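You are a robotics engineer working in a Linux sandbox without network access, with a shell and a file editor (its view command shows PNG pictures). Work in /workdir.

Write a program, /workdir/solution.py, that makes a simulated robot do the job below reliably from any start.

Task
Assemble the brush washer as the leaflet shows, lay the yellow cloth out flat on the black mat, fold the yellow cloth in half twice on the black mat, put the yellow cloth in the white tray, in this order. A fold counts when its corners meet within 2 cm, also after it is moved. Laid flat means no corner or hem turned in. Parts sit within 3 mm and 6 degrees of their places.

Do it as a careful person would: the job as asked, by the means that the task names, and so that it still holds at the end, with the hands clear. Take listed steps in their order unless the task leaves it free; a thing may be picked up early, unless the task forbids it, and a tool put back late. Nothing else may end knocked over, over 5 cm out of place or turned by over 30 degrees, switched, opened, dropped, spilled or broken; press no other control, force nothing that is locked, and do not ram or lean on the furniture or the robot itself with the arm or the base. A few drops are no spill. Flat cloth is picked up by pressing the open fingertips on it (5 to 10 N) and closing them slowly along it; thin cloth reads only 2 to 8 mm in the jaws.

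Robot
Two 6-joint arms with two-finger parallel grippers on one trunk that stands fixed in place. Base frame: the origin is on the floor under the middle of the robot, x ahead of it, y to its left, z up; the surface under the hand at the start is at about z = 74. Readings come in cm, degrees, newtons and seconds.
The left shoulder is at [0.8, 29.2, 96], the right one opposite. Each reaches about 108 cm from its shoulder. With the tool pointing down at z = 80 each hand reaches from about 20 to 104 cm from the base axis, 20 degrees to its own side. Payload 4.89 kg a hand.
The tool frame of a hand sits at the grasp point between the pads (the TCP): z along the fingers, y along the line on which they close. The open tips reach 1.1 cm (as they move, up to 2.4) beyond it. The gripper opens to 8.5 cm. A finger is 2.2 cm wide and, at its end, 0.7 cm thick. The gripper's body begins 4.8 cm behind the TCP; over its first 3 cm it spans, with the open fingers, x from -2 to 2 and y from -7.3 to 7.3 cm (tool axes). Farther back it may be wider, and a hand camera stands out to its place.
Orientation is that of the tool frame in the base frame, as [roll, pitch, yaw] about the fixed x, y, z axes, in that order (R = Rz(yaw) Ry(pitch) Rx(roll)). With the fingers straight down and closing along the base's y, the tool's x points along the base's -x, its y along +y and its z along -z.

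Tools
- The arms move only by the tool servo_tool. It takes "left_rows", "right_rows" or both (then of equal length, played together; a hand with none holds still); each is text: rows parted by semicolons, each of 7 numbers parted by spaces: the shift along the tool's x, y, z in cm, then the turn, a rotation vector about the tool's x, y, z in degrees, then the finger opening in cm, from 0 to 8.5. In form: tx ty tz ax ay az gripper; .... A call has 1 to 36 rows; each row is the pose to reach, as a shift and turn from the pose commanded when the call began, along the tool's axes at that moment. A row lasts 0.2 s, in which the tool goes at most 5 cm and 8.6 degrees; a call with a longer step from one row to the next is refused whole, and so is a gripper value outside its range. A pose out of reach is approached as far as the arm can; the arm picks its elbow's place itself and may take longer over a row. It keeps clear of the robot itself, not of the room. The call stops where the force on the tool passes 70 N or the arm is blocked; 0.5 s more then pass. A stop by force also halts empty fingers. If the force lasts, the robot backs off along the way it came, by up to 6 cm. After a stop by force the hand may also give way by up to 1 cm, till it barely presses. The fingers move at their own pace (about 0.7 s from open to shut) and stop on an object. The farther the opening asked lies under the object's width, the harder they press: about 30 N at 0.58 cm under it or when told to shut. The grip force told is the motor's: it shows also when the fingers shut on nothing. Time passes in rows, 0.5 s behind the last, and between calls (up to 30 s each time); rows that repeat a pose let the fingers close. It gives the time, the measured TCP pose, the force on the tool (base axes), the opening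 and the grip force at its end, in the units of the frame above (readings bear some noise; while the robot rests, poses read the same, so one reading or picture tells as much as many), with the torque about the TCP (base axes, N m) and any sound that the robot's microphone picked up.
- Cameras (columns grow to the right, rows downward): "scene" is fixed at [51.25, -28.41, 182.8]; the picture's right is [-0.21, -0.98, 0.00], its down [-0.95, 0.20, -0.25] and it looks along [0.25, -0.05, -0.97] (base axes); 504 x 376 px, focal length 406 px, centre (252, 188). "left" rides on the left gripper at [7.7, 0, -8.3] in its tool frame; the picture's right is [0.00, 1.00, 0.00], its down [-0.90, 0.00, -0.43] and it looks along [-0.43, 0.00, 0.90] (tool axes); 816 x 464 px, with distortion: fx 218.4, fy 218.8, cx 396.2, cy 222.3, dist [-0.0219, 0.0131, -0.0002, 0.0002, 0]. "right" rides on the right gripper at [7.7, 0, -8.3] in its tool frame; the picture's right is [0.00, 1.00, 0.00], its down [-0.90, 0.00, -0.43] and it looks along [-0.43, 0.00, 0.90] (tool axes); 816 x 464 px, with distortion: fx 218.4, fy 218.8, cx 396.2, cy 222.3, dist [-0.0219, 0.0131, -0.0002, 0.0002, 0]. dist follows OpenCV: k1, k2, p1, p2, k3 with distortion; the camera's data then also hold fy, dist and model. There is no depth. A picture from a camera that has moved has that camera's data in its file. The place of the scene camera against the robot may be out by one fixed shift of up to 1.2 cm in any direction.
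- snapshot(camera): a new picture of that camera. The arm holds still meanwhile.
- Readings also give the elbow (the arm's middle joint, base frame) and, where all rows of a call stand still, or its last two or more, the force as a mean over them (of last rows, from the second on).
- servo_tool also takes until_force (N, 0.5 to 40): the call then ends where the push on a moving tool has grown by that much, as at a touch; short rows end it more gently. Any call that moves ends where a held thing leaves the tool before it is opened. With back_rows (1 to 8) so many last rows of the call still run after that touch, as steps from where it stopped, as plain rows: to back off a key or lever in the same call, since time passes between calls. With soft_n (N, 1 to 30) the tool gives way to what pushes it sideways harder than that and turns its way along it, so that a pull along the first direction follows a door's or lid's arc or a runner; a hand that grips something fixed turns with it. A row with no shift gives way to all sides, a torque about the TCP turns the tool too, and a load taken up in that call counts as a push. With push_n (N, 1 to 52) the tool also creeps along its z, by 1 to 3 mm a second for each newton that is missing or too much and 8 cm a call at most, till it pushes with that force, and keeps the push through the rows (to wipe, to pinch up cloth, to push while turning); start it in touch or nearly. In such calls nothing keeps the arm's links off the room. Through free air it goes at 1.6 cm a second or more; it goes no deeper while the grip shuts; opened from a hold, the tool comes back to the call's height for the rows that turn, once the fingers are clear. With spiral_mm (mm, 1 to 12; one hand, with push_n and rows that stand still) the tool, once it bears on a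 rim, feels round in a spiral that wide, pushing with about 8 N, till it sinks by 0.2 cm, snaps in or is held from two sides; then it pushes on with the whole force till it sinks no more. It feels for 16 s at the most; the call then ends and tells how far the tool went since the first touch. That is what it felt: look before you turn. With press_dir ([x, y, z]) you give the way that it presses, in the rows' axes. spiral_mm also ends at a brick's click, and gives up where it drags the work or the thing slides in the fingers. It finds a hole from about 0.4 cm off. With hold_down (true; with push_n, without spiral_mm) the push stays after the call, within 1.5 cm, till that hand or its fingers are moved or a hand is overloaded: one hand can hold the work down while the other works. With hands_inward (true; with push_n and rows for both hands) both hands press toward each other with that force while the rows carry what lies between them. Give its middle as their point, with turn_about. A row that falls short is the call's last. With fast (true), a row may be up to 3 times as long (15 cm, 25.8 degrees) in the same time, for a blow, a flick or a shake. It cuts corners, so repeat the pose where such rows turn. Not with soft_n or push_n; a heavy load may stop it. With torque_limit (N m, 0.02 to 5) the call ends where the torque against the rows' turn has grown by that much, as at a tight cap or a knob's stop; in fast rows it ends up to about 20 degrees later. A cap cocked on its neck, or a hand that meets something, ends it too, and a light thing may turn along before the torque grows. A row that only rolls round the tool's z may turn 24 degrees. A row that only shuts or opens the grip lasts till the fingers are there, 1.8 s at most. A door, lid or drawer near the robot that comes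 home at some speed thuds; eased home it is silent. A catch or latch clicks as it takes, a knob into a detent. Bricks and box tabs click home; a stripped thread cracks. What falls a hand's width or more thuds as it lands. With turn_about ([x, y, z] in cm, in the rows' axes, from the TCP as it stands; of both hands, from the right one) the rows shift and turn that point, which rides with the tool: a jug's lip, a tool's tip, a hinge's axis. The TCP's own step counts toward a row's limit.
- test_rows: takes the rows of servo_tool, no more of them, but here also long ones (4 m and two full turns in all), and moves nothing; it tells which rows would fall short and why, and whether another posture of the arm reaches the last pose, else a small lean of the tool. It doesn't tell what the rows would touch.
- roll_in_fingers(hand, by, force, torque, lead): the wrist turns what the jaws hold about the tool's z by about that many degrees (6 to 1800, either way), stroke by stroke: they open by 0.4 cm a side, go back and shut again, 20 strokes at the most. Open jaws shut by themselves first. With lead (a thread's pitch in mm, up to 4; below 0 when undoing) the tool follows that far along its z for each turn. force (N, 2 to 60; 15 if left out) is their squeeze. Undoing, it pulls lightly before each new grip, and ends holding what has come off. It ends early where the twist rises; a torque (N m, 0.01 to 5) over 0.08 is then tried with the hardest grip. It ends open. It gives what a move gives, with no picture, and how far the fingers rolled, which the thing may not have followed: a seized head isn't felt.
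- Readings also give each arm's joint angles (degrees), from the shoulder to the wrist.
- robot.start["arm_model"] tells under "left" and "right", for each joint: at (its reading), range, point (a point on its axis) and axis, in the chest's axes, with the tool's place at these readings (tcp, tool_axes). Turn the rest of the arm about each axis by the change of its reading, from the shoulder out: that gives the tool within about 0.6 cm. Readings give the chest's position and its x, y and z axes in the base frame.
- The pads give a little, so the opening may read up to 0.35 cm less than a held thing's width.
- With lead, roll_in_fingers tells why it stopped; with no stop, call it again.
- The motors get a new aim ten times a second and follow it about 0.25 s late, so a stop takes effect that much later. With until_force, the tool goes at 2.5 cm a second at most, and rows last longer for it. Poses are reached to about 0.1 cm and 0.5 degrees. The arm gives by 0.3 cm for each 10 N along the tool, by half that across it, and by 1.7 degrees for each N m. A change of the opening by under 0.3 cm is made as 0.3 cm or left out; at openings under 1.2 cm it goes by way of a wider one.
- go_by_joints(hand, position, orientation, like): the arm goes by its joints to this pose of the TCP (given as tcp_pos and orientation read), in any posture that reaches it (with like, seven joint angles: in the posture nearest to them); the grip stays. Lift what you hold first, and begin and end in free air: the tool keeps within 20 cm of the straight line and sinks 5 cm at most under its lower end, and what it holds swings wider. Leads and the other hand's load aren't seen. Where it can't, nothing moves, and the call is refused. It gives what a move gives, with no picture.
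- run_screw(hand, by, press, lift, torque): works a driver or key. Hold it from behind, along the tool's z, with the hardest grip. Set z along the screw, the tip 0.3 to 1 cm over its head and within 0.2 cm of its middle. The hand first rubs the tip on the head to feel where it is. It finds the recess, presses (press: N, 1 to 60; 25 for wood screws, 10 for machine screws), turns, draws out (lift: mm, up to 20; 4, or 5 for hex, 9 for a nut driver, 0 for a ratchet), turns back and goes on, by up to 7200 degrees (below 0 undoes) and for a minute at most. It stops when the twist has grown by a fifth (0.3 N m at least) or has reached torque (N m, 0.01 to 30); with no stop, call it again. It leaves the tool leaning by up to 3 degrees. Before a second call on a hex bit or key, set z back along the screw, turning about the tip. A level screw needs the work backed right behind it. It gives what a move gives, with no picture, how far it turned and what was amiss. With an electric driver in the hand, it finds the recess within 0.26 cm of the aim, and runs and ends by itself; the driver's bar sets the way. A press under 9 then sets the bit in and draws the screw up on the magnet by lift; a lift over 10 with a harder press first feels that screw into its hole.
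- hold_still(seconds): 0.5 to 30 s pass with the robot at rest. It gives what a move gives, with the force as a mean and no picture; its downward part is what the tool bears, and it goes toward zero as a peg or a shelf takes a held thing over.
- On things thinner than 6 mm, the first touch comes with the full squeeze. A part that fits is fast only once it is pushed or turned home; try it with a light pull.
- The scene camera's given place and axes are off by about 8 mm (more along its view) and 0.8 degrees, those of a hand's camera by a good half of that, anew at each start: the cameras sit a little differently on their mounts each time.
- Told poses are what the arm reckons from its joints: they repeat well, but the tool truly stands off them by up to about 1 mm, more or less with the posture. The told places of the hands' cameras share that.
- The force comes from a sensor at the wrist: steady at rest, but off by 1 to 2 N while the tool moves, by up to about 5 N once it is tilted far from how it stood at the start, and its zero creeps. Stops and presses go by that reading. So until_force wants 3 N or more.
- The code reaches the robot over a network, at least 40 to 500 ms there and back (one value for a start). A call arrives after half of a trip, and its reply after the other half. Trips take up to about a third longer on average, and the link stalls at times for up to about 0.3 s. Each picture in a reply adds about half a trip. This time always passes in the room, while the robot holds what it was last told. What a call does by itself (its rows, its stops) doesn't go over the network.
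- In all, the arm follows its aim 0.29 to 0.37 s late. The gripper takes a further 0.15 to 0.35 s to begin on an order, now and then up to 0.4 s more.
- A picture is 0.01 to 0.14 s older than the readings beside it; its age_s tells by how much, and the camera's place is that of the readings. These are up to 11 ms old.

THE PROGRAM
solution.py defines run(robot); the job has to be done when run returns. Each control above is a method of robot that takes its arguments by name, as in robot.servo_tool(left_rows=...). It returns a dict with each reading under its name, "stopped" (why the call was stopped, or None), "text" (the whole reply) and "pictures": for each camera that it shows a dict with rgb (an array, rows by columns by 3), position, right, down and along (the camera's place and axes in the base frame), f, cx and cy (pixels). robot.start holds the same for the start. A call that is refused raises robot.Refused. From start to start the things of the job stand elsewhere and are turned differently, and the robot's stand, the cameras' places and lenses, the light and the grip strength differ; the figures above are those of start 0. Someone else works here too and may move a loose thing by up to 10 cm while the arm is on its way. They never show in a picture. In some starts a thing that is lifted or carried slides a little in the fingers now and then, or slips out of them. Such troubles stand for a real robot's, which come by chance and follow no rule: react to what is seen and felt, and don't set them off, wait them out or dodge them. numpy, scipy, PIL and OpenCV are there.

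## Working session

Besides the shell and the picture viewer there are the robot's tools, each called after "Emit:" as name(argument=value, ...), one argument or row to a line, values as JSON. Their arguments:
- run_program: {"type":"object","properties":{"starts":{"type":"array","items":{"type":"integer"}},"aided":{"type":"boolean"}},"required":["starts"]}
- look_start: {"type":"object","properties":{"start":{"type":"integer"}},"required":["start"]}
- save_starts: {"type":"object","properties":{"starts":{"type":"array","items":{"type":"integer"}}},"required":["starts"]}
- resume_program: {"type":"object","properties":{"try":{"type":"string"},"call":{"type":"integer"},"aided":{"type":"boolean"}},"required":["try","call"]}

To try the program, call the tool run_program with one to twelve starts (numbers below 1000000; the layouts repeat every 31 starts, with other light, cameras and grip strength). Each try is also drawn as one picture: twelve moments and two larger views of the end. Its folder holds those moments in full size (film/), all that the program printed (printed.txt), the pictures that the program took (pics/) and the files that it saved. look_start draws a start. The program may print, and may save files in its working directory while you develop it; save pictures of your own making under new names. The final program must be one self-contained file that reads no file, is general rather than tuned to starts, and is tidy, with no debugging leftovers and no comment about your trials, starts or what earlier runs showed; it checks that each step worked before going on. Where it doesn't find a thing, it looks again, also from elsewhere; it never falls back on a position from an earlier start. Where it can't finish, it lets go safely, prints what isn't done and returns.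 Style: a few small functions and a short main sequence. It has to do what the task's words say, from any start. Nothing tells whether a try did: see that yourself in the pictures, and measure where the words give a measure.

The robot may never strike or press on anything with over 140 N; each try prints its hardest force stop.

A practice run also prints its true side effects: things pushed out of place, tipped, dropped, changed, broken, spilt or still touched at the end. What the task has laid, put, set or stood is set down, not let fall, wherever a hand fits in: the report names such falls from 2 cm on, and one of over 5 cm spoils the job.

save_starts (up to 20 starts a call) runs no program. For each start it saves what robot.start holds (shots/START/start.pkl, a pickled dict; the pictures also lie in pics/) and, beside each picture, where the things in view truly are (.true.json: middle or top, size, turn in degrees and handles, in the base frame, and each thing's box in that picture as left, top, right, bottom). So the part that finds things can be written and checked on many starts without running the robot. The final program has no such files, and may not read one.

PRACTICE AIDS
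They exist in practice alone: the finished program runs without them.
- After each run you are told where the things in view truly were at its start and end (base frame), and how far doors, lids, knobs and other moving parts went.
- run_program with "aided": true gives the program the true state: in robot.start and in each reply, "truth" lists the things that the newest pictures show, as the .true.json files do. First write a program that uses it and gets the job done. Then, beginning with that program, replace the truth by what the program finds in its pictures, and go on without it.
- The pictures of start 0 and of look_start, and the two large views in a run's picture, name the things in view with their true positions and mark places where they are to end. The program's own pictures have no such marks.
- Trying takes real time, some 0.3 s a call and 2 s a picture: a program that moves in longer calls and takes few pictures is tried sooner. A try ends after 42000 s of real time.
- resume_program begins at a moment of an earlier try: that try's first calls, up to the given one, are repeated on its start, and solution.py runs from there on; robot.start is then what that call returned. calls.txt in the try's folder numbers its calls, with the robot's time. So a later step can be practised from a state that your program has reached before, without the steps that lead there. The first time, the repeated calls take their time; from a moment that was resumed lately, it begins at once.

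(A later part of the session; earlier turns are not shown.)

```bash
cd /workdir && cat src/00_head.py src/10_view.py src/15_rig.py src/40_cloth_vision.py
```

```text
"""Assemble the brush washer, lay the cloth flat, fold it twice and put it in the tray.

Lengths are in cm and angles in degrees, in the base frame; a heading is an angle about z.
"""
import contextlib
import itertools
import re

import cv2
import numpy as np
from scipy.optimize import least_squares
from scipy.spatial.transform import Rotation as Rot

LEFT, RIGHT = HANDS = ('left', 'right')
UP = np.array([0.0, 0.0, 1.0])
TABLE_Z = 74.0
MAT_Z = TABLE_Z + 0.2
MAT_SIZE = np.array([40.0, 42.0])


class Failed(Exception):
    """A step did not work out."""


def unit(heading):
    return np.array([np.cos(np.radians(heading)), np.sin(np.radians(heading)), 0.0])


def heading_of(v):
    return np.degrees(np.arctan2(v[1], v[0]))


def wrap(angle, period=360):
    return (angle + period / 2) % period - period / 2


def spin(heading):
    return Rot.from_euler('z', heading, degrees=True)


def at_height(p, z):
    return np.array([p[0], p[1], z], float)


def apart(a, b):
    return np.hypot(a[0] - b[0], a[1] - b[1])


# ---------------------------------------------------------------- pictures

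class View:
    """A hand camera's picture. `mount` holds the camera's shift and turn on its hand, and the arm's shift."""
    CLEAR_ROWS = 258

    def __init__(self, picture, mount):
        self.rgb = np.asarray(picture['rgb'], np.float32)
        self.told = np.array(picture['position'], float)
        self.told_axes = np.array([picture[k] for k in ('right', 'down', 'along')], float).T
        self.focal = np.array([picture['f'], picture['fy']])
        self.centre = np.array([picture['cx'], picture['cy']])
        self.dist = np.array(picture['dist'], float)
        self.mount = mount

    @property
    def eye(self):
        return self.told + self.told_axes @ self.mount[:3] + self.mount[6:]

    @property
    def axes(self):
        return self.told_axes @ Rot.from_rotvec(self.mount[3:6], degrees=True).as_matrix()

    def pixels(self, points):
        q = (np.asarray(points, float) - self.eye) @ self.axes
        x, y = np.moveaxis(np.clip(q[..., :2] / np.maximum(q[..., 2:], 1e-3), -3, 3), -1, 0)
        k1, k2, p1, p2, k3 = self.dist
        r2 = x * x + y * y
        k = 1 + r2 * (k1 + r2 * (k2 + r2 * k3))
        bent = [x * k + 2 * p1 * x * y + p2 * (r2 + 2 * x * x), y * k + p1 * (r2 + 2 * y * y) + 2 * p2 * x * y]
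        return np.stack(bent, -1) * self.focal + self.centre

    def clear(self, uv, margin=2):
        """Which pixels lie in the picture and clear of the open gripper."""
        u, v = uv[..., 0], uv[..., 1]
        return (u > margin) & (u < self.rgb.shape[1] - 1 - margin) & (v > margin) & (v < self.CLEAR_ROWS - margin)

    def colours(self, uv):
        return cv2.remap(self.rgb, uv.astype(np.float32), None, cv2.INTER_LINEAR)

    def normals(self, points, along):
        """Pixels of points on edges, and the edges' unit normals in the picture."""
        uv = self.pixels(points)
        t = self.pixels(points + 0.05 * along) - uv
        return uv, t[:, ::-1] * [1, -1] / (np.linalg.norm(t, axis=1, keepdims=True) + 1e-9)

    def profiles(self, uv, normals, reach):
        offsets = np.arange(-reach, reach + 0.1, 0.5)
        return offsets, self.colours(uv[:, None] + offsets[:, None] * normals[:, None])


class Plan:
    """A square-celled map of a level plane; rows run along x and columns along y."""

    def __init__(self, low, high, z, cell):
        self.low, self.cell = np.array(low[:2], float), cell
        x, y = np.meshgrid(np.arange(low[0], high[0], cell), np.arange(low[1], high[1], cell), indexing='ij')
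        self.points = np.stack([x, y, np.full_like(x, z)], -1)

    def draw(self, view):
        uv = view.pixels(self.points)
        return view.colours(uv), view.clear(uv)


def peaks(strength, offsets):
    """Offset of each row's highest value, to a fraction of a step."""
    k = np.clip(strength.argmax(1), 1, strength.shape[1] - 2)
    a, b, c = (strength[np.arange(len(k)), k + i] for i in (-1, 0, 1))
    return offsets[k] + np.clip((a - c) / (2 * (a - 2 * b + c) - 1e-9), -1, 1) * (offsets[1] - offsets[0])


def mat_rim(mat, eye=None):
    """Points round the mat (x, y, heading), with the rim's direction and the outward direction at each."""
    points, along, outward = [], [], []
    for k in range(4):
        out, side = unit(mat[2] + 90 * k), unit(mat[2] + 90 * k + 90)
        middle = at_height(mat, MAT_Z) + out * MAT_SIZE[k % 2] / 2
        if eye is not None and (eye - middle) @ out > 0:
            middle[2] = TABLE_Z
        s = np.linspace(-0.48, 0.48, 40) * MAT_SIZE[1 - k % 2]
        points.append(middle + s[:, None] * side)
        along += [side] * len(s)
        outward += [out] * len(s)
    return np.vstack(points), np.array(along), np.array(outward)


def find_mat(view):
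    """The mat's rough place: the rectangle that is darkest inside its rim and brightest outside."""
    plan = Plan((40, -85), (125, 20), MAT_Z, 0.5)
    rgb, seen = plan.draw(view)
    light = np.log(rgb.min(2) + 10)
    light = np.where(seen, light - np.median(light[seen]), 0).astype(np.float32)
    best = (0.3, None)
    for turn in range(-44, 46, 2):
        points, _, outward = mat_rim((0, 0, turn))
        kernel = np.zeros((129, 129), np.float32)
        for side in (-1, 1):
            np.add.at(kernel, tuple(np.rint((points + 0.8 * side * outward)[:, :2] / plan.cell + 64).astype(int).T), side)
        score = cv2.filter2D(light, -1, kernel / len(points), borderType=cv2.BORDER_CONSTANT)
        if score.max() > best[0]:
            best = (score.max(), np.append(plan.points.reshape(-1, 3)[score.argmax(), :2], turn))
    return best[1]


def rim_pixels(view, mat, reach):
    """Where the mat's rim shows: which rim points, their pixels and the rim's normals there."""
    points, along, outward = mat_rim(mat, view.eye)
    uv, normals = view.normals(points, along)
    normals *= np.sign(((view.pixels(points + 0.05 * outward) - uv) * normals).sum(1))[:, None]
    offsets, rgb = view.profiles(uv, normals, reach + 2)
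    light = rgb.mean(2)
    shift = peaks(light[:, 4:] - light[:, :-4], offsets[2:-2])
    uv = uv + shift[:, None] * normals
    inside, outside = (view.colours((uv + side * 3 * normals)[None])[0] for side in (-1, 1))
    good = view.clear(uv, 5) & (abs(shift) < reach - 0.5) & (outside.min(1) > 1.4 * inside.max(1) + 10)
    return good, uv[good], normals[good]


def calibrate(views, mounts, mat):
    """Fit both cameras' mounts and the mat's place to the mat's rim in all views; returns the mat."""
    def misfit(x, found):
        mounts[LEFT][:], mounts[RIGHT][:] = x[3:12], x[12:]
        errors = [((view.pixels(mat_rim(x[:3], view.eye)[0][good]) - uv) * normals).sum(1)
                  for view, (good, uv, normals) in zip(views, found)]
        return np.concatenate(errors + [x[3:] * np.tile([1, 1, 1, 1.5, 1.5, 1.5, 3, 3, 4], 2)])

    x = np.concatenate([mat, mounts[LEFT], mounts[RIGHT]])
    for reach in (12, 5, 3):
        found = [rim_pixels(view, x[:3], reach) for view in views]
        x = least_squares(misfit, x, args=(found,), loss='cauchy', f_scale=reach / 6).x
        errors = misfit(x, found)
    if len(errors) < 40 * len(views) or np.median(abs(errors)) > 0.6:
        raise Failed('the cameras could not be set against the mat')
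    return x[:3]


# ---------------------------------------------------------------- moving the hands

SHOULDER = {LEFT: np.array([6.0, 42.0, 96.0]), RIGHT: np.array([6.0, -42.0, 96.0])}
FINGER = 2.37
FULL_STRETCH, FULL_ROLL = 80.0, 170.0
FREE_Z = TABLE_Z + 12


def tilt(lean):
    return Rot.from_rotvec([lean[1], -lean[0], 0], degrees=True)


class Pose:
    """A hand's pose: where its shut fingertips are, the heading of its camera's side, and its opening.

    `lean` is a level vector, in degrees, toward which the fingers are tipped from straight down.
    """

    def __init__(self, tip, heading, lean=(0, 0, 0), opening=0.0):
        self.tip, self.heading, self.lean, self.opening = np.array(tip, float), heading, np.array(lean, float), opening
        self.rotation = tilt(self.lean) * Rot.from_euler('xz', [180, heading], degrees=True)
        x, _, z = self.rotation.as_matrix().T
        self.tcp = self.tip - FINGER * z + 1.1 * abs(x[2]) * UP

    @staticmethod
    def of(tcp, rotation, opening):
        x, _, z = rotation.as_matrix().T
        lean = np.degrees(np.arccos(np.clip(-z[2], -1, 1))) * unit(heading_of(z))
        return Pose(tcp + FINGER * z - 1.1 * abs(x[2]) * UP, heading_of(tilt(lean).inv().apply(x)), lean, opening)

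    def but(self, **changes):
        return Pose(**{**{k: getattr(self, k) for k in ('tip', 'heading', 'lean', 'opening')}, **changes})

    def moved(self, shift):
        return self.but(tip=self.tip + shift)

    def backed(self, distance):
        return self.moved(self.rotation.apply([0, 0, -distance]))

    def toward(self, goal, share):
        mixed = (getattr(self, k) * (1 - share) + getattr(goal, k) * share for k in ('tip', 'heading', 'lean'))
        return Pose(*mixed, goal.opening)


def arm_at(hand, pose):
    """How far the arm is stretched, how far its wrist is rolled, and the camera's heading with no roll."""
    x, _, z = pose.rotation.as_matrix().T
    wrist = pose.tcp - 24.2 * z - SHOULDER[hand]
    swing = heading_of(wrist) + np.degrees(np.arcsin(13.4 / np.hypot(*wrist[:2]))) * (1 if hand == LEFT else -1)
    link = np.cross(z, unit(swing + 90))
    link /= np.linalg.norm(link)
    forearm = wrist - 10 * link
    return np.hypot(forearm @ unit(swing), forearm[2]), heading_of([-x @ link, np.cross(link, x) @ z]), swing + 180


def reaches(hand, pose):
    stretch, roll, _ = arm_at(hand, pose)
    return stretch < FULL_STRETCH and abs(roll) < FULL_ROLL


def suited(hand, pose, toward=None, spare=0):
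    """The pose leaned outward as far as the reach asks, with its heading counted as the wrist rolls."""
    toward = heading_of(pose.tip - SHOULDER[hand]) if toward is None else toward
    for extra in range(50):
        leaned = pose.but(lean=pose.lean + extra * unit(toward))
        stretch, roll, home = arm_at(hand, leaned)
        if stretch + spare < FULL_STRETCH + 0.6:
            return leaned.but(heading=home + roll + wrap(pose.heading - home - roll))
    raise Failed(f'the {hand} hand cannot reach {pose.tip.round()}')


def other(hand):
    return LEFT if hand == RIGHT else RIGHT


class Rig:
    """The robot, with its latest readings and what is known about its cameras."""

    def __init__(self, robot):
        self.robot, self.readings = robot, robot.start
        self.mounts = {hand: np.zeros(9) for hand in HANDS}
        self.opening = {hand: float(np.clip(self.width(hand), 0, 8.5)) for hand in HANDS}

    def width(self, hand):
        return self.readings[hand + '_grip_width']

    def wrench(self, hand):
        return np.array([self.readings[hand + '_ft_force'], self.readings[hand + '_moment']])

    def pose(self, hand):
        rotation = Rot.from_euler('xyz', self.readings[hand + '_orientation'], degrees=True)
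        return Pose.of(self.readings[hand + '_tcp_pos'] + self.mounts[hand][6:], rotation, self.opening[hand])

    def look(self, hand):
        return View(self.robot.snapshot(camera=hand)['pictures'][hand], self.mounts[hand])

    def play(self, rows, **options):
        """One call through a list of poses for each hand; returns why it was stopped, if it was."""
        for hand, poses in rows.items():
            now = self.pose(hand)
            back = now.rotation.inv()
            numbers = [(*back.apply(p.tcp - now.tcp), *(back * p.rotation).as_rotvec(degrees=True), p.opening)
                       for p in poses]
            options[hand + '_rows'] = ';'.join(' '.join(f'{n:.3f}' for n in row) for row in numbers)
        try:
            self.readings = self.robot.servo_tool(**options)
        except self.robot.Refused as refusal:
            raise Failed(f'a move was refused: {refusal}')
        self.opening.update({hand: poses[-1].opening for hand, poses in rows.items()})
        return self.readings['stopped']

    def go(self, *ways, step=4.5, settle=0, **options):
        """Go through the ways, each a pose for every hand that moves; returns whether an awaited touch came."""
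        last = {hand: suited(hand, self.pose(hand)) for hand in ways[0]}
        rows = []
        for way in ways:
            goal = {hand: suited(hand, way[hand]) for hand in last}
            turn = max(abs(goal[h].heading - last[h].heading) + np.linalg.norm(goal[h].lean - last[h].lean) for h in last)
            shift = max(np.linalg.norm(goal[h].tip - last[h].tip) for h in last)
            count = int(max(turn / 8, shift / step)) + 1
            rows += [{h: last[h].toward(goal[h], (k + 1) / count) for h in last} for k in range(count)]
            last = goal
        rows += [last] * settle
        for first in range(0, len(rows), 36):
            part, widths = rows[first:first + 36], {hand: self.width(hand) for hand in last}
            stopped = self.play({hand: [row[hand] for row in part] for hand in last}, **options) or ''
            if 'as much as was asked' in stopped:
                return True
            if 'left the tool' in stopped and all(self.width(h) > min(widths[h] - 0.15, 7) for h in last):
                rest = rows[first + int(re.search(r'row (\d+)', stopped)[1]):]
                return bool(rest) and self.go(*rest, step=step, **options)
            if stopped or max(np.linalg.norm(self.pose(h).tip - part[-1][h].tip) for h in last) > 1.5:
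                raise Failed(stopped or 'a hand fell short of its pose')
        return False

    def travel(self, goals):
        """Rise, cross over above everything on the table, and come to rest at the goals."""
        now = {hand: self.pose(hand) for hand in goals}
        high = [{h: pose.but(tip=at_height(pose.tip, max(pose.tip[2], FREE_Z))) for h, pose in way.items()}
                for way in (now, goals)]
        self.go(*high, goals, settle=2)

    def look_from(self, hand, tip, heading, lean=(0, 0, 0)):
        self.travel({hand: Pose(tip, heading, lean, 8.5), other(hand): PARKED[other(hand)]})
        return self.look(hand)

    def set_opening(self, hand, opening):
        self.play({hand: [self.pose(hand).but(opening=opening)] * 2})


PARKED = {LEFT: Pose((52, 38, 98), 160, opening=8.5), RIGHT: Pose((60, -55, 98), 190, opening=8.5)}


def survey(rig):
    """Find the mat and set both cameras against it; returns the mat and the views of the parts beside it."""
    for place in ((79, -33, 100), (72, -20, 108), (72, -48, 108)):
        views = [rig.look_from(RIGHT, place, 180)]
        mat = find_mat(views[0])
        if mat is not None:
            break
    else:
        raise Failed('the black mat was not found')
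    stops = [(RIGHT, -6, -6, 18, 100), (RIGHT, -4, 8, 23, 310), (RIGHT, -8, 26, 13, 190), (RIGHT, -8, 30, 15, 270),
             (RIGHT, 7, 30, 17, 250), (LEFT, 6, 34, 16, 90), (LEFT, -9, 34, 15, 90), (LEFT, -10, 28, 21, 20),
             (LEFT, -10, 20, 13, 110), (LEFT, -8, 26, 24, 190)]
    views += [rig.look_from(hand, (mat[0] + x, mat[1] + y, TABLE_Z + z), heading) for hand, x, y, z, heading in stops]
    return calibrate(views, rig.mounts, mat), views[4:8]


# ---------------------------------------------------------------- seeing the cloth

CLOTH, LAYER = 29.3, 0.22


def silhouette(view, centre, reach, z=MAT_Z + 0.15):
    """The outline of the largest yellow patch near a place, as points on the plane at height z."""
    plan = Plan(centre[:2] - reach, centre[:2] + reach, z, reach / 170)
    rgb, seen = plan.draw(view)
    red, green, blue = np.moveaxis(rgb, -1, 0)
    strength = (green - blue) * (seen & (green > 0.58 * red) & (blue < 0.62 * green))
    yellow = strength > np.maximum(0.45 * cv2.dilate(strength, np.ones((7, 7))), 14)
    patches = cv2.findContours(cv2.morphologyEx(yellow.astype(np.uint8), cv2.MORPH_OPEN, np.ones((2, 2))),
                               cv2.RETR_EXTERNAL, cv2.CHAIN_APPROX_NONE)[0]
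    patch = max(patches, key=cv2.contourArea, default=None)
    if patch is None or cv2.contourArea(patch) * plan.cell ** 2 < 2:
        raise Failed('the cloth is not in sight')
    return plan.points[patch[:, 0, 1], patch[:, 0, 0]]


def extreme(points, heading):
    """The point of an outline that lies farthest toward a heading."""
    ahead = points @ unit(heading)
    tip = points[ahead > ahead.max() - 0.25].mean(0)
    return tip + (ahead.max() - tip @ unit(heading)) * unit(heading)


def straight_edge(points, start, end):
    """The line that fits the middle of the outline between two of its points, as (a, b, c) of ax + by + c = 0."""
    along = unit(heading_of(end - start))
    share = (points - start) @ along / max(apart(start, end), 1)
    middle = points[(abs(share - 0.5) < 0.36) & (abs((points - start) @ np.cross(UP, along)) < 3), :2]
    if len(middle) < 5:
        middle = np.array([start, end + 0.1 * along])[:, :2]
    dx, dy, x, y = cv2.fitLine(middle.astype(np.float32), cv2.DIST_HUBER, 0.1, 0.01, 0.01).ravel()
    return np.array([dy, -dx, dx * y - dy * x])


class Shape:
    """The cloth from above: its `tips`, and the `corners` where its straight edges would meet.

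    Both run near left, near right, far right, far left; side k runs from corner k to the next.
    """

    def __init__(self, points):
        flat = points[:, :2].astype(np.float32)
        self.points, self.share = points, cv2.contourArea(flat) / CLOTH ** 2
        self.turn = wrap(cv2.minAreaRect(flat)[2], 90)
        self.outward = self.turn + np.array([135, 225, 315, 45])
        self.tips = np.array([extreme(points, heading) for heading in self.outward])
        edges = np.array([straight_edge(points, self.tips[k], self.tips[(k + 1) % 4]) for k in range(4)])
        self.corners = np.array([at_height(c / (c[2] + 1e-9), points[0, 2]) for c in np.cross(np.roll(edges, 1, 0), edges)])
        self.sides = np.linalg.norm(self.corners - np.roll(self.corners, -1, 0), axis=1)
        self.missing = np.array([(c - t) @ unit(h) for c, t, h in zip(self.corners, self.tips, self.outward)])

    def beside(self, corner, distance, outward):
        """The outermost point of the side that faces outward, over a finger's width, at a distance from a corner."""
        along = unit(outward + 90) * np.sign(wrap(outward - self.outward[corner]))
        start = self.corners[corner] + distance * along
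        edge = self.points[abs((self.points - start) @ along) < 1.1]
        return start + ((edge - start) @ unit(outward)).max() * unit(outward)

    def is_whole(self):
        return self.share > 0.95 and self.sides.min() > CLOTH - 1.3

    def is_folded(self, folds, leeway=0.0):
        """Whether no layer stands out from the outline that so many folds leave."""
        longest = (CLOTH + 1.6 if folds == 1 else CLOTH / 2 + 1.4, CLOTH / 2 + (1.1 if folds == 1 else 1.4))
        return 0.94 - leeway / 10 < self.share * 2 ** folds < 1.16 + leeway / 10 and (self.sides < np.tile(longest, 2) + leeway).all()


def hem_of(view, point, axis):
    """For a strip that has a ridge along an axis: where its hems cross the axis, and how much length the ridge takes."""
    offsets = silhouette(view, point, 19, MAT_Z + 2 * LAYER) - point
    along, across = offsets @ unit(axis), offsets @ unit(axis + 90)
    hems = np.median([0, *along[(along < 3) & (abs(abs(across) - 5.5) < 1)]])
    ends = across[abs(along - hems - 3.5) < 0.5]
    return point + hems * unit(axis), CLOTH - (np.ptp(ends) if len(ends) else 0)
```

```bash
cd /workdir && cat dev/build.sh dev/trA.py dev/trC.py dev/expJ.py dev/sub.py; cat dev/spy.py | head -120
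```

```text
#!/bin/bash
cd /workdir; cat src/*.py dev/spy.py dev/trC.py dev/ids.py.txt "$@" > solution.py
trace(Washer, '__init__', lambda r, w, *a: [p.name for p in PARTS if p not in w.things])
trace(Washer, 'plan', lambda r, w, part, *a: (part.name, r[0][0], round(r[1].heading), round(np.linalg.norm(r[1].lean)), r[2]))
trace(Washer, 'pick', lambda r, w, part, hand, *a: (err(r), w.rig.width(hand)))
trace(Washer, 'search', lambda r, w, part, n: err(w.things[part]))
trace(Washer, 'relocate', lambda r, w, *a: err(w.things[BASE]))
TD = []
trace(Washer, 'touch_down', None); _td = Washer.touch_down
def _t(w, *a): TD.append(round(float(_td(w, *a)), 2)); return TD[-1]
Washer.touch_down = _t
trace(Washer, 'insert', lambda r, w, hand, thing, goal: 'rim-%.2f end-%.2f' % (TD[-2]-TD[-1], TD[-2]-w.bearing_height(hand)))
SUP = []; _rf = Washer.refit
def _r(w, *a): r = _rf(w, *a); SUP.append('%s%.2f' % (r[1][0].name[0], r[0])); return r
Washer.refit = _r
def _sup(): s = ' '.join(SUP); SUP.clear(); return s
trace(Washer, 'inspect', lambda r, w: err(w.things[BASE]) + ' ' + _sup())
def CC(): return np.array(SPY.truth['yellow cloth']['own_corners'])
def near_c(rig, h, r=6.5):
    p = rig.pose(h); t = p.rotation.inv().apply(CC() - p.tip); return ' '.join('c%d%s' % (i, (t[i]*[1, 1, -1]).round(1)) for i in np.argsort(np.linalg.norm(t, axis=1)) if np.linalg.norm(t[i]) < r)
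def snap(rig, hands, tag):
    old, SPY.tag = SPY.tag, tag
    for h in hands: rig.look(h)
    SPY.tag = old
LOADS = {}
_load_on = load_on
def load_on(rig, grip, unloaded):
    r = _load_on(rig, grip, unloaded); LOADS.setdefault(grip.hand, []).append('%.2f:%.1f' % (grip.rise, r))
    return r
def _pinched(r, rig, grips):
    snap(rig, grips, 'up'); s = ' | '.join('%s w%.2f %s (%s)' % (h[0], rig.width(h), '' if isinstance(g, Ridge) else near_c(rig, h), LOADS[h][-1]) for h, g in grips.items()); LOADS.clear(); return s
trace(None, 'pinch_once', _pinched, 'pinch')
trace(Cloth, 'fetch', lambda *a: '')
trace(Cloth, 'spread', lambda r, c, g: 'peel' if g[LEFT].layers > 1 else '')
trace(Cloth, 'put_down', lambda *a: '')
def cstate():
    t = SPY.truth['yellow cloth']; C = CC(); D = np.linalg.norm(C[:, None] - C, axis=2); s = 'z %s' % (C[:, 2]-74.2).round(1)
    if D.max() < 15: s += ' SPREAD %.1f xy %.1f x%s y%s' % (D.max(), np.linalg.norm((C[:, None] - C)[..., :2], axis=2).max(), (C - C.mean(0))[:, 0].round(1), (C - C.mean(0))[:, 1].round(1))
    elif t['lies_open'] < 0.62 and np.sort(D, 1)[:, 1].max() < 7: s += ' PAIRS ' + ' '.join('%d-%d%s %.1f' % (i, j, (C[i] - C[j]).round(1), D[i, j]) for i in np.argsort(-C[:, 1]) for j in range(4) if i != j and D[i, j] < 7 and (C[i, 2], i) > (C[j, 2], j))
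    return s
def _look(r, c, *a):
    t = SPY.truth['yellow cloth']; C = CC(); s = 'open %.2f share %.2f' % (t['lies_open'], r.share)
    if r.share > 0.85:
        i = np.linalg.norm(C[None]-r.corners[:, None], axis=2).argmin(1)
        return s + ' sides %s miss %s true %s z %s %s' % (r.sides.round(1), r.missing.round(1), np.array([(r.corners[k]-C[i[k]])@unit(r.outward[k]) for k in range(4)]).round(1), (C[i, 2]-74.2).round(1), i)
    st = cstate(); return s + (' sides %s ' % r.sides.round(1) if 'P' in st else ' ') + st
trace(Cloth, 'look', _look)
trace(Cloth, 'find_tray', lambda r, c: err((TRAY, r[0], spin(r[1]))))
trace(None, 'iron', lambda *a: '', 'iron')
trace(None, 'pat', lambda *a: '', 'pat')
_tap = tap
def tap(rig, *a):
    C0 = CC(); _tap(rig, *a); snap(rig, [RIGHT], 'tapped'); print('#%d tap moved x%s y%s tipz %.2f' % (SPY.n, (CC() - C0)[:, 0].round(1), (CC() - C0)[:, 1].round(1), rig.pose(RIGHT).tip[2] - MAT_Z))
_let_go = let_go
def let_go(rig, outward, widest, *a, **k):
    loud = np.ptp(CC(), axis=0).max() < 31 and all(rig.width(h) > 0.09 for h in outward) and not k
    if loud: snap(rig, outward, 'laid'); before = cstate()
    _let_go(rig, outward, widest, *a, **k)
    if loud and 'SPREAD' in before: print('   laid', before)
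_fold = Cloth.fold
def fold(c, *a):
    if c.span() < 18: snap(c.rig, [LEFT], 'ridge'); print('#%d ridge w%.2f slack %.1f' % (SPY.n, c.rig.width(LEFT), CLOTH - np.ptp(CC()[:, 1])))
    return _fold(c, *a)
Cloth.fold = fold
trace(Cloth, 'second_fold', None, 'f2')
_hem_of = hem_of
def hem_of(view, point, axis):
    e, s = _hem_of(view, point, axis); builtins.print('(%.1f/%.1f)' % (s, CLOTH - np.ptp(CC()[:, 1])), end='', file=_f); return e, s
def pat2(rig, shape, inset, force, drift):
    out = unit(shape.outward[3]); pose = poise(rig, shape.tips[3] - inset * out, 3, shape.outward[3])
    rig.play({RIGHT: [pose] * 16 + [pose.moved(w * out) for w in np.linspace(0, drift, 6)]}, push_n=force)
    rig.go({RIGHT: rig.pose(RIGHT).moved(4 * UP)}, step=1); print('PAT', inset, force, drift)
_next = Cloth.next_step
def next_step(c):
    if not hasattr(c, 't0'): c.t0 = SPY.t
    if SPY.t > c.t0 + 620: print('CAPPED'); return True
    r = _next(c)
    if r:
        place = CC().mean(0) + (-10, -2, 0); shape = c.look(place)
        for a in ORDER: pat2(c.rig, shape, *a); shape = c.look(place)
    return r
Cloth.next_step = next_step
trace(None, 'unroll', lambda *a: '', 'unroll')
trace(Washer, 'stand_up', lambda r, w, part: '')
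_assemble = Washer.assemble
def assemble(w):
    try: _assemble(w)
    except Failed as e: print('ASSEMBLY FAILED', e)
    except Exception: print('CRASH', traceback.format_exc()[-600:])
    try: print('t%.0f FIT' % SPY.t, fit_report())
    except Exception: pass
Washer.assemble = assemble
_fe = fit_edges
def fit_edges(part, views, p, r, span, others=()):
    out = _fe(part, views, p, r, span, others)
    if span == 0.15 and SPY.tag == 'inspect': SUP.append('seat-%s%.2f' % (part.name[0], out[1]))
    return out
_run = run
def run(robot):
    global SPY, ORDER; SPY = Spy(robot)
    ORDER = [[(1.4, 16, 0), (2.2, 5, 1.0)], [(2.2, 5, 1.0), (1.4, 16, 0)], [(0.9, 10, 0), (3.0, 8, 2.0)]][sid(robot) % 3]
    try: _run(SPY)
    except Exception: print('CRASH', traceback.format_exc()[-600:])
def sub(f, a, b):
    f = [g for g in __import__('glob').glob('/workdir/src/%s*.py' % f)][0]
    s = open(f).read(); assert s.count(a) == 1, (f, a, s.count(a)); open(f, 'w').write(s.replace(a, b))
def between(f, a, z, b):
    f = [g for g in __import__('glob').glob('/workdir/src/%s*.py' % f)][0]
    s = open(f).read(); assert s.count(a) == 1, (f, a, s.count(a)); i = s.index(a); j = s.index(z, i) if z else len(s); open(f, 'w').write(s[:i] + b + s[j:])


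# ======== development harness ========
import builtins, pickle, time, traceback
np.set_printoptions(precision=2, suppress=True, linewidth=220)
_f = open('log.txt', 'w')
def print(*a): builtins.print(*a, file=_f, flush=True)
NAMES = {'base': 'brush washer base', 'tank': 'rinsing tank', 'plate': 'scrubbing plate', 'rest': 'notched brush rest', 'tray': 'white tray', 'cloth': 'yellow cloth'}
class Spy:
    def __init__(s, robot):
        s.robot, s.start, s.Refused, s.k, s.n, s.truth, s.tag, s.t, s.rig = robot, robot.start, robot.Refused, 0, 0, {}, 'start', 0, None; s.take(robot.start); s.n = 0
    def take(s, r):
        s.n += 1; s.t = r.get('time_s', s.t)
        for t in r.get('truth', []):
            if 'centre' in t: s.truth[t['name']] = t
        return r
    def servo_tool(s, **kw):
        r = s.take(s.robot.servo_tool(**kw))
        if 'spiral_mm' in kw: print('   spiral:', r['text'][:0], [l for l in r['text'].split('\n') if 'spiral' in l or 'felt' in l][:2], r['stopped'])
        elif r['stopped'] and 'as was asked' not in r['stopped']: print('   STOP #%d' % s.n, r['stopped'][:110])
        return r
    def snapshot(s, camera):
        r = s.take(s.robot.snapshot(camera=camera)); pic = r['pictures'][camera]; name = '%03d_%s_%s' % (s.k, s.tag, camera[0]); s.k += 1
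        cv2.imwrite(name + '.jpg', pic['rgb'][:, :, ::-1], [cv2.IMWRITE_JPEG_QUALITY, 97]); d = {k: v for k, v in pic.items() if k != 'rgb'}
        d.update(truth=dict(s.truth), cloth=s.truth.get('yellow cloth'), mount=s.rig.mounts[camera].copy(), call=s.n, tip=s.rig.pose(camera).tip, readings={k: v for k, v in s.rig.readings.items() if k.startswith(('left', 'right'))})
        pickle.dump(d, open(name + '.pkl', 'wb')); return r
def err(thing):
    t = SPY.truth.get(NAMES[thing[0].name])
    if not t: return thing[0].name + ' ?'
    c = thing[1] + thing[2].apply([0, 0, thing[0].size[2]/2])
    return '%s%s %.1f t%s' % (thing[0].name, c - t['centre'], wrap(heading_of(thing[2].apply(unit(0))) - t['yaw'], thing[0].symmetry), t['tilt'])
def trace(owner, name, after=None, tag=None):
    f = getattr(owner, name) if owner else globals()[name]
    def g(*a, **k):
        old = SPY.tag; SPY.tag = tag or (name.replace('_', '') if tag is None else old)
        try: r = f(*a, **k)
        except Failed as e: print('#%d t%.0f %s FAILED %s' % (SPY.n, SPY.t, name, str(e)[:120])); raise
        finally: SPY.tag = old
        if after:
            try: print('#%d t%.0f %s' % (SPY.n, SPY.t, name), after(r, *a))
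            except Exception: print('trace error', name, traceback.format_exc()[-200:])
        return r
    setattr(owner, name, g) if owner else globals().__setitem__(name, g)
_init = Rig.__init__
def _rig(s, robot): _init(s, robot); SPY.rig = s
Rig.__init__ = _rig
def fit_report():
    T = SPY.truth; b = T.get(NAMES['base']); out = []
    for part in (TANK, PLATE, REST):
        t = T.get(NAMES[part.name])
        if b and t: out.append('%s%s %.0f t%s' % (part.name, spin(-b['yaw']).apply(np.subtract(t['centre'], b['centre'])) + [0, 0, 1.1 - part.size[2]/2] - SEATS[part][0], wrap(t['yaw'] - b['yaw'], part.symmetry), t['tilt']))
    return ' '.join(out)
```

```bash
cd /workdir && cat runs/033*/log.txt | cut -c1-260; for d in runs/032_start* runs/030_start*; do [ -d $d ] || continue; echo "== $d"; grep -B1 -A1 'tap moved' $d/log.txt | grep look | cut -c1-190; done
```

```text
start 24
#2 t117 look open 1.00 share 1.02 sides [29.3 29.7 30.  29.8] miss [0.2 0.3 0.  1.8] true [0.1 0.4 0.6 2.5] z [0.1 0.8 1.3 1. ] [0 1 2 3]
#11 arch by 0.4 w 2.72 mid c1[-0.3 -1.8 -0.2] -> z [0.1 0.8 1.3 1. ] [[0.0, 0.0], [0.0, 0.1], [0.0, 0.0], [0.0, 0.0]]
#20 arch by 0.8 w 2.16 mid c1[-0.3 -1.5 -0.3] -> z [0.1 0.1 1.3 1. ] [[0.0, 0.0], [0.0, -0.1], [0.0, 0.0], [0.0, 0.0]]
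#29 arch by 1.3 w 1.73 mid c1[-0.2 -1.3 -0.3] -> z [0.1 0.1 1.3 1. ] [[0.0, 0.0], [0.0, 0.1], [0.0, 0.0], [0.0, 0.0]]
#38 arch by 0.8 w 2.36 mid c2[-0.3 -1.5 -0.3] -> z [0.1 0.1 0.7 1. ] [[0.4, -0.3], [0.3, -0.3], [0.2, -0.2], [0.2, -0.3]]
#40 t169 look open 0.99 share 1.02 sides [29.3 29.8 30.  29.6] miss [0.2 0.6 0.6 1.8] true [0.1 0.4 0.8 2.5] z [0.1 0.1 0.7 1. ] [0 1 2 3]
== runs/032_start39
#221 t447 look open 0.26 share 0.26 sides [15.1 14.8 14.8 14.9] z [0.1 1.8 1.  0.1] SPREAD 1.8 xy 1.0 x[ 0.6  0.1 -0.4 -0.2] y[ 0.2  0.1  0.1 -0.3]
#227 t462 look open 0.26 share 0.26 sides [15.3 14.8 15.  14.7] z [0.1 2.  1.4 0.4] SPREAD 1.9 xy 0.8 x[ 0.   0.4 -0.2 -0.2] y[ 0.3  0.2 -0.1 -0.3]
== runs/032_start42
#226 t529 look open 0.26 share 0.25 sides [15.  14.6 14.6 14.9] z [0.2 1.4 1.2 0.1] SPREAD 1.6 xy 1.3 x[ 0.6  0.  -0.5 -0.2] y[ 0.5 -0.2 -0.1 -0.2]
#232 t546 look open 0.26 share 0.25 sides [15.1 14.8 14.6 14.4] z [0.2 1.1 0.8 0.1] SPREAD 1.2 xy 0.9 x[ 0.4  0.2 -0.2 -0.4] y[ 0.4 -0.1 -0.1 -0.1]
== runs/032_start43
#366 t830 look open 0.27 share 0.26 sides [14.8 14.7 15.1 15.1] z [0.4 0.8 0.8 0.1] SPREAD 1.7 xy 1.5 x[-0.4 -0.5 -0.1  1. ] y[-0.4  0.   0.2  0.2]
#372 t846 look open 0.26 share 0.26 sides [15.1 15.  14.9 14.4] z [0.5 0.8 0.9 0.1] SPREAD 1.1 xy 0.9 x[ 0.  -0.4  0.   0.4] y[-0.4 -0.   0.2  0.3]
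== runs/032_start46
#219 t440 look open 0.29 share 0.28 sides [15.3 15.9 15.4 16.1] z [0.1 1.5 0.1 0.2] SPREAD 4.3 xy 4.3 x[ 1.9 -1.3 -2.1  1.6] y[-0.5  0.4  1.  -1. ]
#225 t456 look open 0.29 share 0.28 sides [15.9 16.2 15.3 15.4] z [0.1 1.6 0.1 0.3] SPREAD 3.7 xy 3.7 x[ 1.2 -1.  -1.7  1.5] y[-0.4  0.4  0.9 -0.9]
#354 t722 look open 0.28 share 0.27 sides [16.1 14.5 14.5 16.7] z [0.4 0.5 0.2 0.1] SPREAD 4.6 xy 4.6 x[ 1.1 -2.3 -0.4  1.6] y[ 0.9 -1.6 -0.   0.8]
#360 t738 look open 0.27 share 0.26 sides [15.9 15.  14.6 15.1] z [0.8 0.1 0.2 0.1] SPREAD 3.3 xy 3.3 x[ 0.7 -1.2 -0.5  1.2] y[ 0.9 -1.4 -0.3  0.8]
== runs/032_start47
#206 t436 look open 0.26 share 0.26 sides [15.  14.9 14.9 15.1] z [0.1 2.2 0.8 0.1] SPREAD 2.2 xy 1.0 x[ 0.3  0.2 -0.5 -0.1] y[ 0.5 -0.3 -0.1 -0. ]
#212 t451 look open 0.26 share 0.26 sides [14.9 14.9 15.  15. ] z [0.1 2.3 0.8 0.1] SPREAD 2.3 xy 0.8 x[ 0.1  0.3 -0.4 -0.1] y[ 0.4 -0.2 -0.2  0. ]
== runs/032_start48
#272 t645 look open 0.27 share 0.26 sides [15.  14.8 14.8 14.8] z [0.3 2.1 0.9 0.1] SPREAD 2.1 xy 1.1 x[ 0.3  0.2 -0.4 -0.2] y[ 0.6 -0.3 -0.1 -0.3]
#278 t661 look open 0.26 share 0.26 sides [14.8 14.8 14.9 14.8] z [0.3 2.1 1.  0.1] SPREAD 2.1 xy 0.8 x[ 0.2  0.3 -0.2 -0.3] y[ 0.4 -0.2 -0.1 -0.2]
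== runs/032_start49
#274 t655 look open 0.26 share 0.26 sides [15.2 14.9 14.7 14.6] z [1.1 0.6 0.1 1.2] SPREAD 1.3 xy 0.8 x[-0.3 -0.3  0.4  0.3] y[-0.2 -0.1  0.1  0.2]
#280 t673 look open 0.26 share 0.25 sides [15.5 15.1 14.6 14. ] z [0.9 0.4 0.1 1.2] SPREAD 1.1 xy 0.8 x[-0.3 -0.3  0.3  0.4] y[-0.2 -0.1  0.   0.2]
== runs/032_start54
#257 t538 look open 0.27 share 0.26 sides [15.  15.  14.9 14.9] z [0.2 0.1 2.  0.8] SPREAD 2.6 xy 1.7 x[-0.2  1.  -0.6 -0.3] y[-0.1  0.3 -0.3 -0.1]
#263 t554 look open 0.26 share 0.26 sides [15.3 15.1 14.7 14.5] z [0.2 0.1 1.4 0.8] SPREAD 2.0 xy 1.5 x[-0.2  0.9 -0.5 -0.3] y[-0.1  0.3 -0.1 -0.2]
== runs/032_start57
#300 t775 look open 0.27 share 0.26 sides [15.3 14.4 14.5 16.4] z [0.6 1.1 1.5 0.1] SPREAD 2.5 xy 2.5 x[-1.1 -0.5  0.3  1.3] y[ 0.4 -0.6 -0.8  0.9]
#306 t794 look open 0.27 share 0.26 sides [15.4 14.7 14.5 15.3] z [0.5 1.1 1.5 0.1] SPREAD 2.1 xy 1.7 x[-0.7 -0.4  0.3  0.7] y[ 0.4 -0.5 -0.7  0.8]
== runs/032_start58
#343 t806 look open 0.26 share 0.26 sides [14.8 14.7 15.  14.9] z [0.3 0.1 1.3 0.9] SPREAD 1.4 xy 1.0 x[-0.2  0.6 -0.1 -0.4] y[-0.   0.2 -0.  -0.1]
#349 t822 look open 0.27 share 0.26 sides [15.  14.9 15.  14.6] z [0.3 0.1 1.4 1. ] SPREAD 1.3 xy 0.7 x[-0.3  0.1  0.4 -0.1] y[ 0.1  0.2  0.  -0.3]
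== runs/032_start59
#225 t532 look open 0.25 share 0.26 sides [15.1 14.6 14.7 15. ] z [0.1 2.3 0.3 0.1] SPREAD 2.3 xy 1.3 x[ 0.6  0.4 -0.6 -0.4] y[ 0.3 -0.1  0.2 -0.5]
#231 t550 look open 0.26 share 0.26 sides [15.  14.5 15.  15.1] z [0.1 2.6 0.2 0.1] SPREAD 2.6 xy 0.9 x[ 0.3  0.4 -0.5 -0.3] y[ 0.3 -0.   0.2 -0.4]
== runs/032_start60
#240 t571 look open 0.27 share 0.26 sides [15.  14.8 14.8 14.9] z [0.3 1.9 0.7 0.1] SPREAD 1.9 xy 0.9 x[ 0.5  0.2 -0.4 -0.3] y[ 0.2 -0.   0.1 -0.2]
#246 t588 look open 0.26 share 0.26 sides [15.1 14.8 14.8 14.8] z [0.3 2.1 0.7 0.1] SPREAD 2.0 xy 0.6 x[ 0.2  0.2 -0.1 -0.2] y[ 0.1 -0.1  0.  -0.2]
== runs/030_start0
#233 t530 look open 0.27 share 0.26 sides [15.  14.9 14.8 14.9] z [0.1 2.5 1.5 0.2] SPREAD 2.5 xy 0.9 x[ 0.1  0.3 -0.6  0.1] y[ 0.3 -0.2  0.1 -0.3]
#239 t546 look open 0.26 share 0.26 sides [15.  15.  14.9 14.7] z [0.1 2.3 1.7 0.3] SPREAD 2.4 xy 1.0 x[-0.2  0.7 -0.2 -0.1] y[ 0.4  0.1  0.1 -0.5]
== runs/030_start1
#235 t612 look open 0.26 share 0.26 sides [15.1 14.8 14.7 14.9] z [0.3 2.2 0.9 0.1] SPREAD 2.1 xy 0.8 x[ 0.4  0.1 -0.4 -0.1] y[ 0.2 -0.   0.2 -0.2]
#241 t630 look open 0.26 share 0.26 sides [15.2 14.9 14.7 15. ] z [0.3 2.7 0.6 0.1] SPREAD 2.6 xy 0.5 x[ 0.2  0.1 -0.2 -0.2] y[ 0.2 -0.1  0.1 -0.1]
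== runs/030_start19
#189 t384 look open 0.27 share 0.26 sides [15.7 14.8 14.5 14.9] z [0.1 2.4 1.4 0.2] SPREAD 2.3 xy 0.9 x[ 0.   0.3 -0.3 -0.1] y[ 0.3  0.1  0.1 -0.6]
#195 t400 look open 0.26 share 0.26 sides [15.6 14.8 14.8 14.8] z [0.1 2.3 1.8 0.2] SPREAD 2.5 xy 1.4 x[-0.3  0.5  0.  -0.2] y[ 0.3  0.4  0.2 -0.8]
== runs/030_start21
#229 t536 look open 0.27 share 0.26 sides [15.3 14.9 14.6 14.8] z [0.1 2.3 1.2 0.1] SPREAD 2.6 xy 1.8 x[ 0.7 -0.1 -1.   0.3] y[ 0.6 -0.6  0.  -0.1]
#235 t553 look open 0.26 share 0.26 sides [15.  14.9 14.9 14.8] z [0.1 2.2 1.2 0.1] SPREAD 2.4 xy 1.3 x[ 0.3  0.2 -0.5 -0.2] y[ 0.7 -0.4 -0.3  0. ]
== runs/030_start22
== runs/030_start23
#581 t1519 look open 0.27 share 0.26 sides [15.6 14.9 14.5 14.8] z [0.2 2.1 1.3 0.1] SPREAD 2.5 xy 1.8 x[ 0.8 -0.3 -0.7  0.3] y[ 0.8 -0.4 -0.2 -0.3]
#587 t1535 look open 0.26 share 0.26 sides [15.5 15.  14.6 14.2] z [0.3 1.6 0.9 0.1] SPREAD 1.8 xy 1.3 x[ 0.6 -0.1 -0.3 -0.2] y[ 0.7 -0.3 -0.3 -0.1]
== runs/030_start25
#295 t625 look open 0.26 share 0.26 sides [15.2 14.9 15.1 15.1] z [2.2 0.8 0.7 0.7] SPREAD 1.7 xy 1.1 x[-0.  -0.4 -0.2  0.7] y[-0.2  0.2 -0.1  0. ]
#301 t640 look open 0.26 share 0.26 sides [15.5 15.1 15.  14.2] z [2.6 0.8 0.7 0.7] SPREAD 2.0 xy 0.7 x[-0.1 -0.1  0.1  0.2] y[-0.4  0.3 -0.   0.1]
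== runs/030_start30
#240 t515 look open 0.26 share 0.26 sides [14.8 14.7 14.8 15. ] z [0.1 2.5 2.  0.2] SPREAD 2.5 xy 0.7 x[-0.   0.4 -0.3 -0. ] y[ 0.3  0.1 -0.1 -0.4]
#246 t531 look open 0.26 share 0.26 sides [14.8 14.9 14.9 14.8] z [0.1 2.3 2.1 0.3] SPREAD 2.3 xy 1.0 x[-0.2  0.4 -0.1 -0.1] y[ 0.4  0.3 -0.1 -0.6]
== runs/030_start5
== runs/030_start7
#328 t708 look open 0.26 share 0.26 sides [15.1 14.8 14.6 14.6] z [0.5 1.3 1.5 0.1] SPREAD 2.1 xy 1.6 x[-0.1 -0.4 -0.5  1. ] y[-0.  -0.3 -0.   0.4]
#334 t724 look open 0.26 share 0.25 sides [15.4 15.1 14.5 14.2] z [0.5 0.7 0.8 0.1] SPREAD 1.0 xy 0.9 x[-0.2 -0.2 -0.   0.5] y[-0.  -0.2 -0.   0.3]
== runs/030_start8
#432 t1071 look open 0.26 share 0.26 sides [15.1 14.8 14.7 14.9] z [0.1 2.4 1.  0.1] SPREAD 2.4 xy 1.0 x[ 0.2  0.2 -0.4 -0.2] y[ 0.5 -0.1  0.1 -0.4]
#438 t1087 look open 0.26 share 0.26 sides [15.1 14.7 14.8 15. ] z [0.1 2.7 0.4 0.1] SPREAD 2.6 xy 0.5 x[ 0.1  0.2 -0.1 -0.1] y[ 0.3 -0.2  0.  -0.2]
== runs/030_start9
#289 t657 look open 0.26 share 0.26 sides [15.  14.7 14.7 15.1] z [0.1 2.5 2.4 0.2] SPREAD 2.5 xy 1.2 x[ 0.   0.3 -0.4  0.1] y[ 0.7 -0.2  0.  -0.6]
#295 t673 look open 0.26 share 0.26 sides [15.1 14.9 14.8 14.8] z [0.1 3.  2.2 0.2] SPREAD 3.1 xy 1.6 x[-0.4  0.5 -0.6  0.6] y[ 0.6 -0.2  0.2 -0.5]
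```

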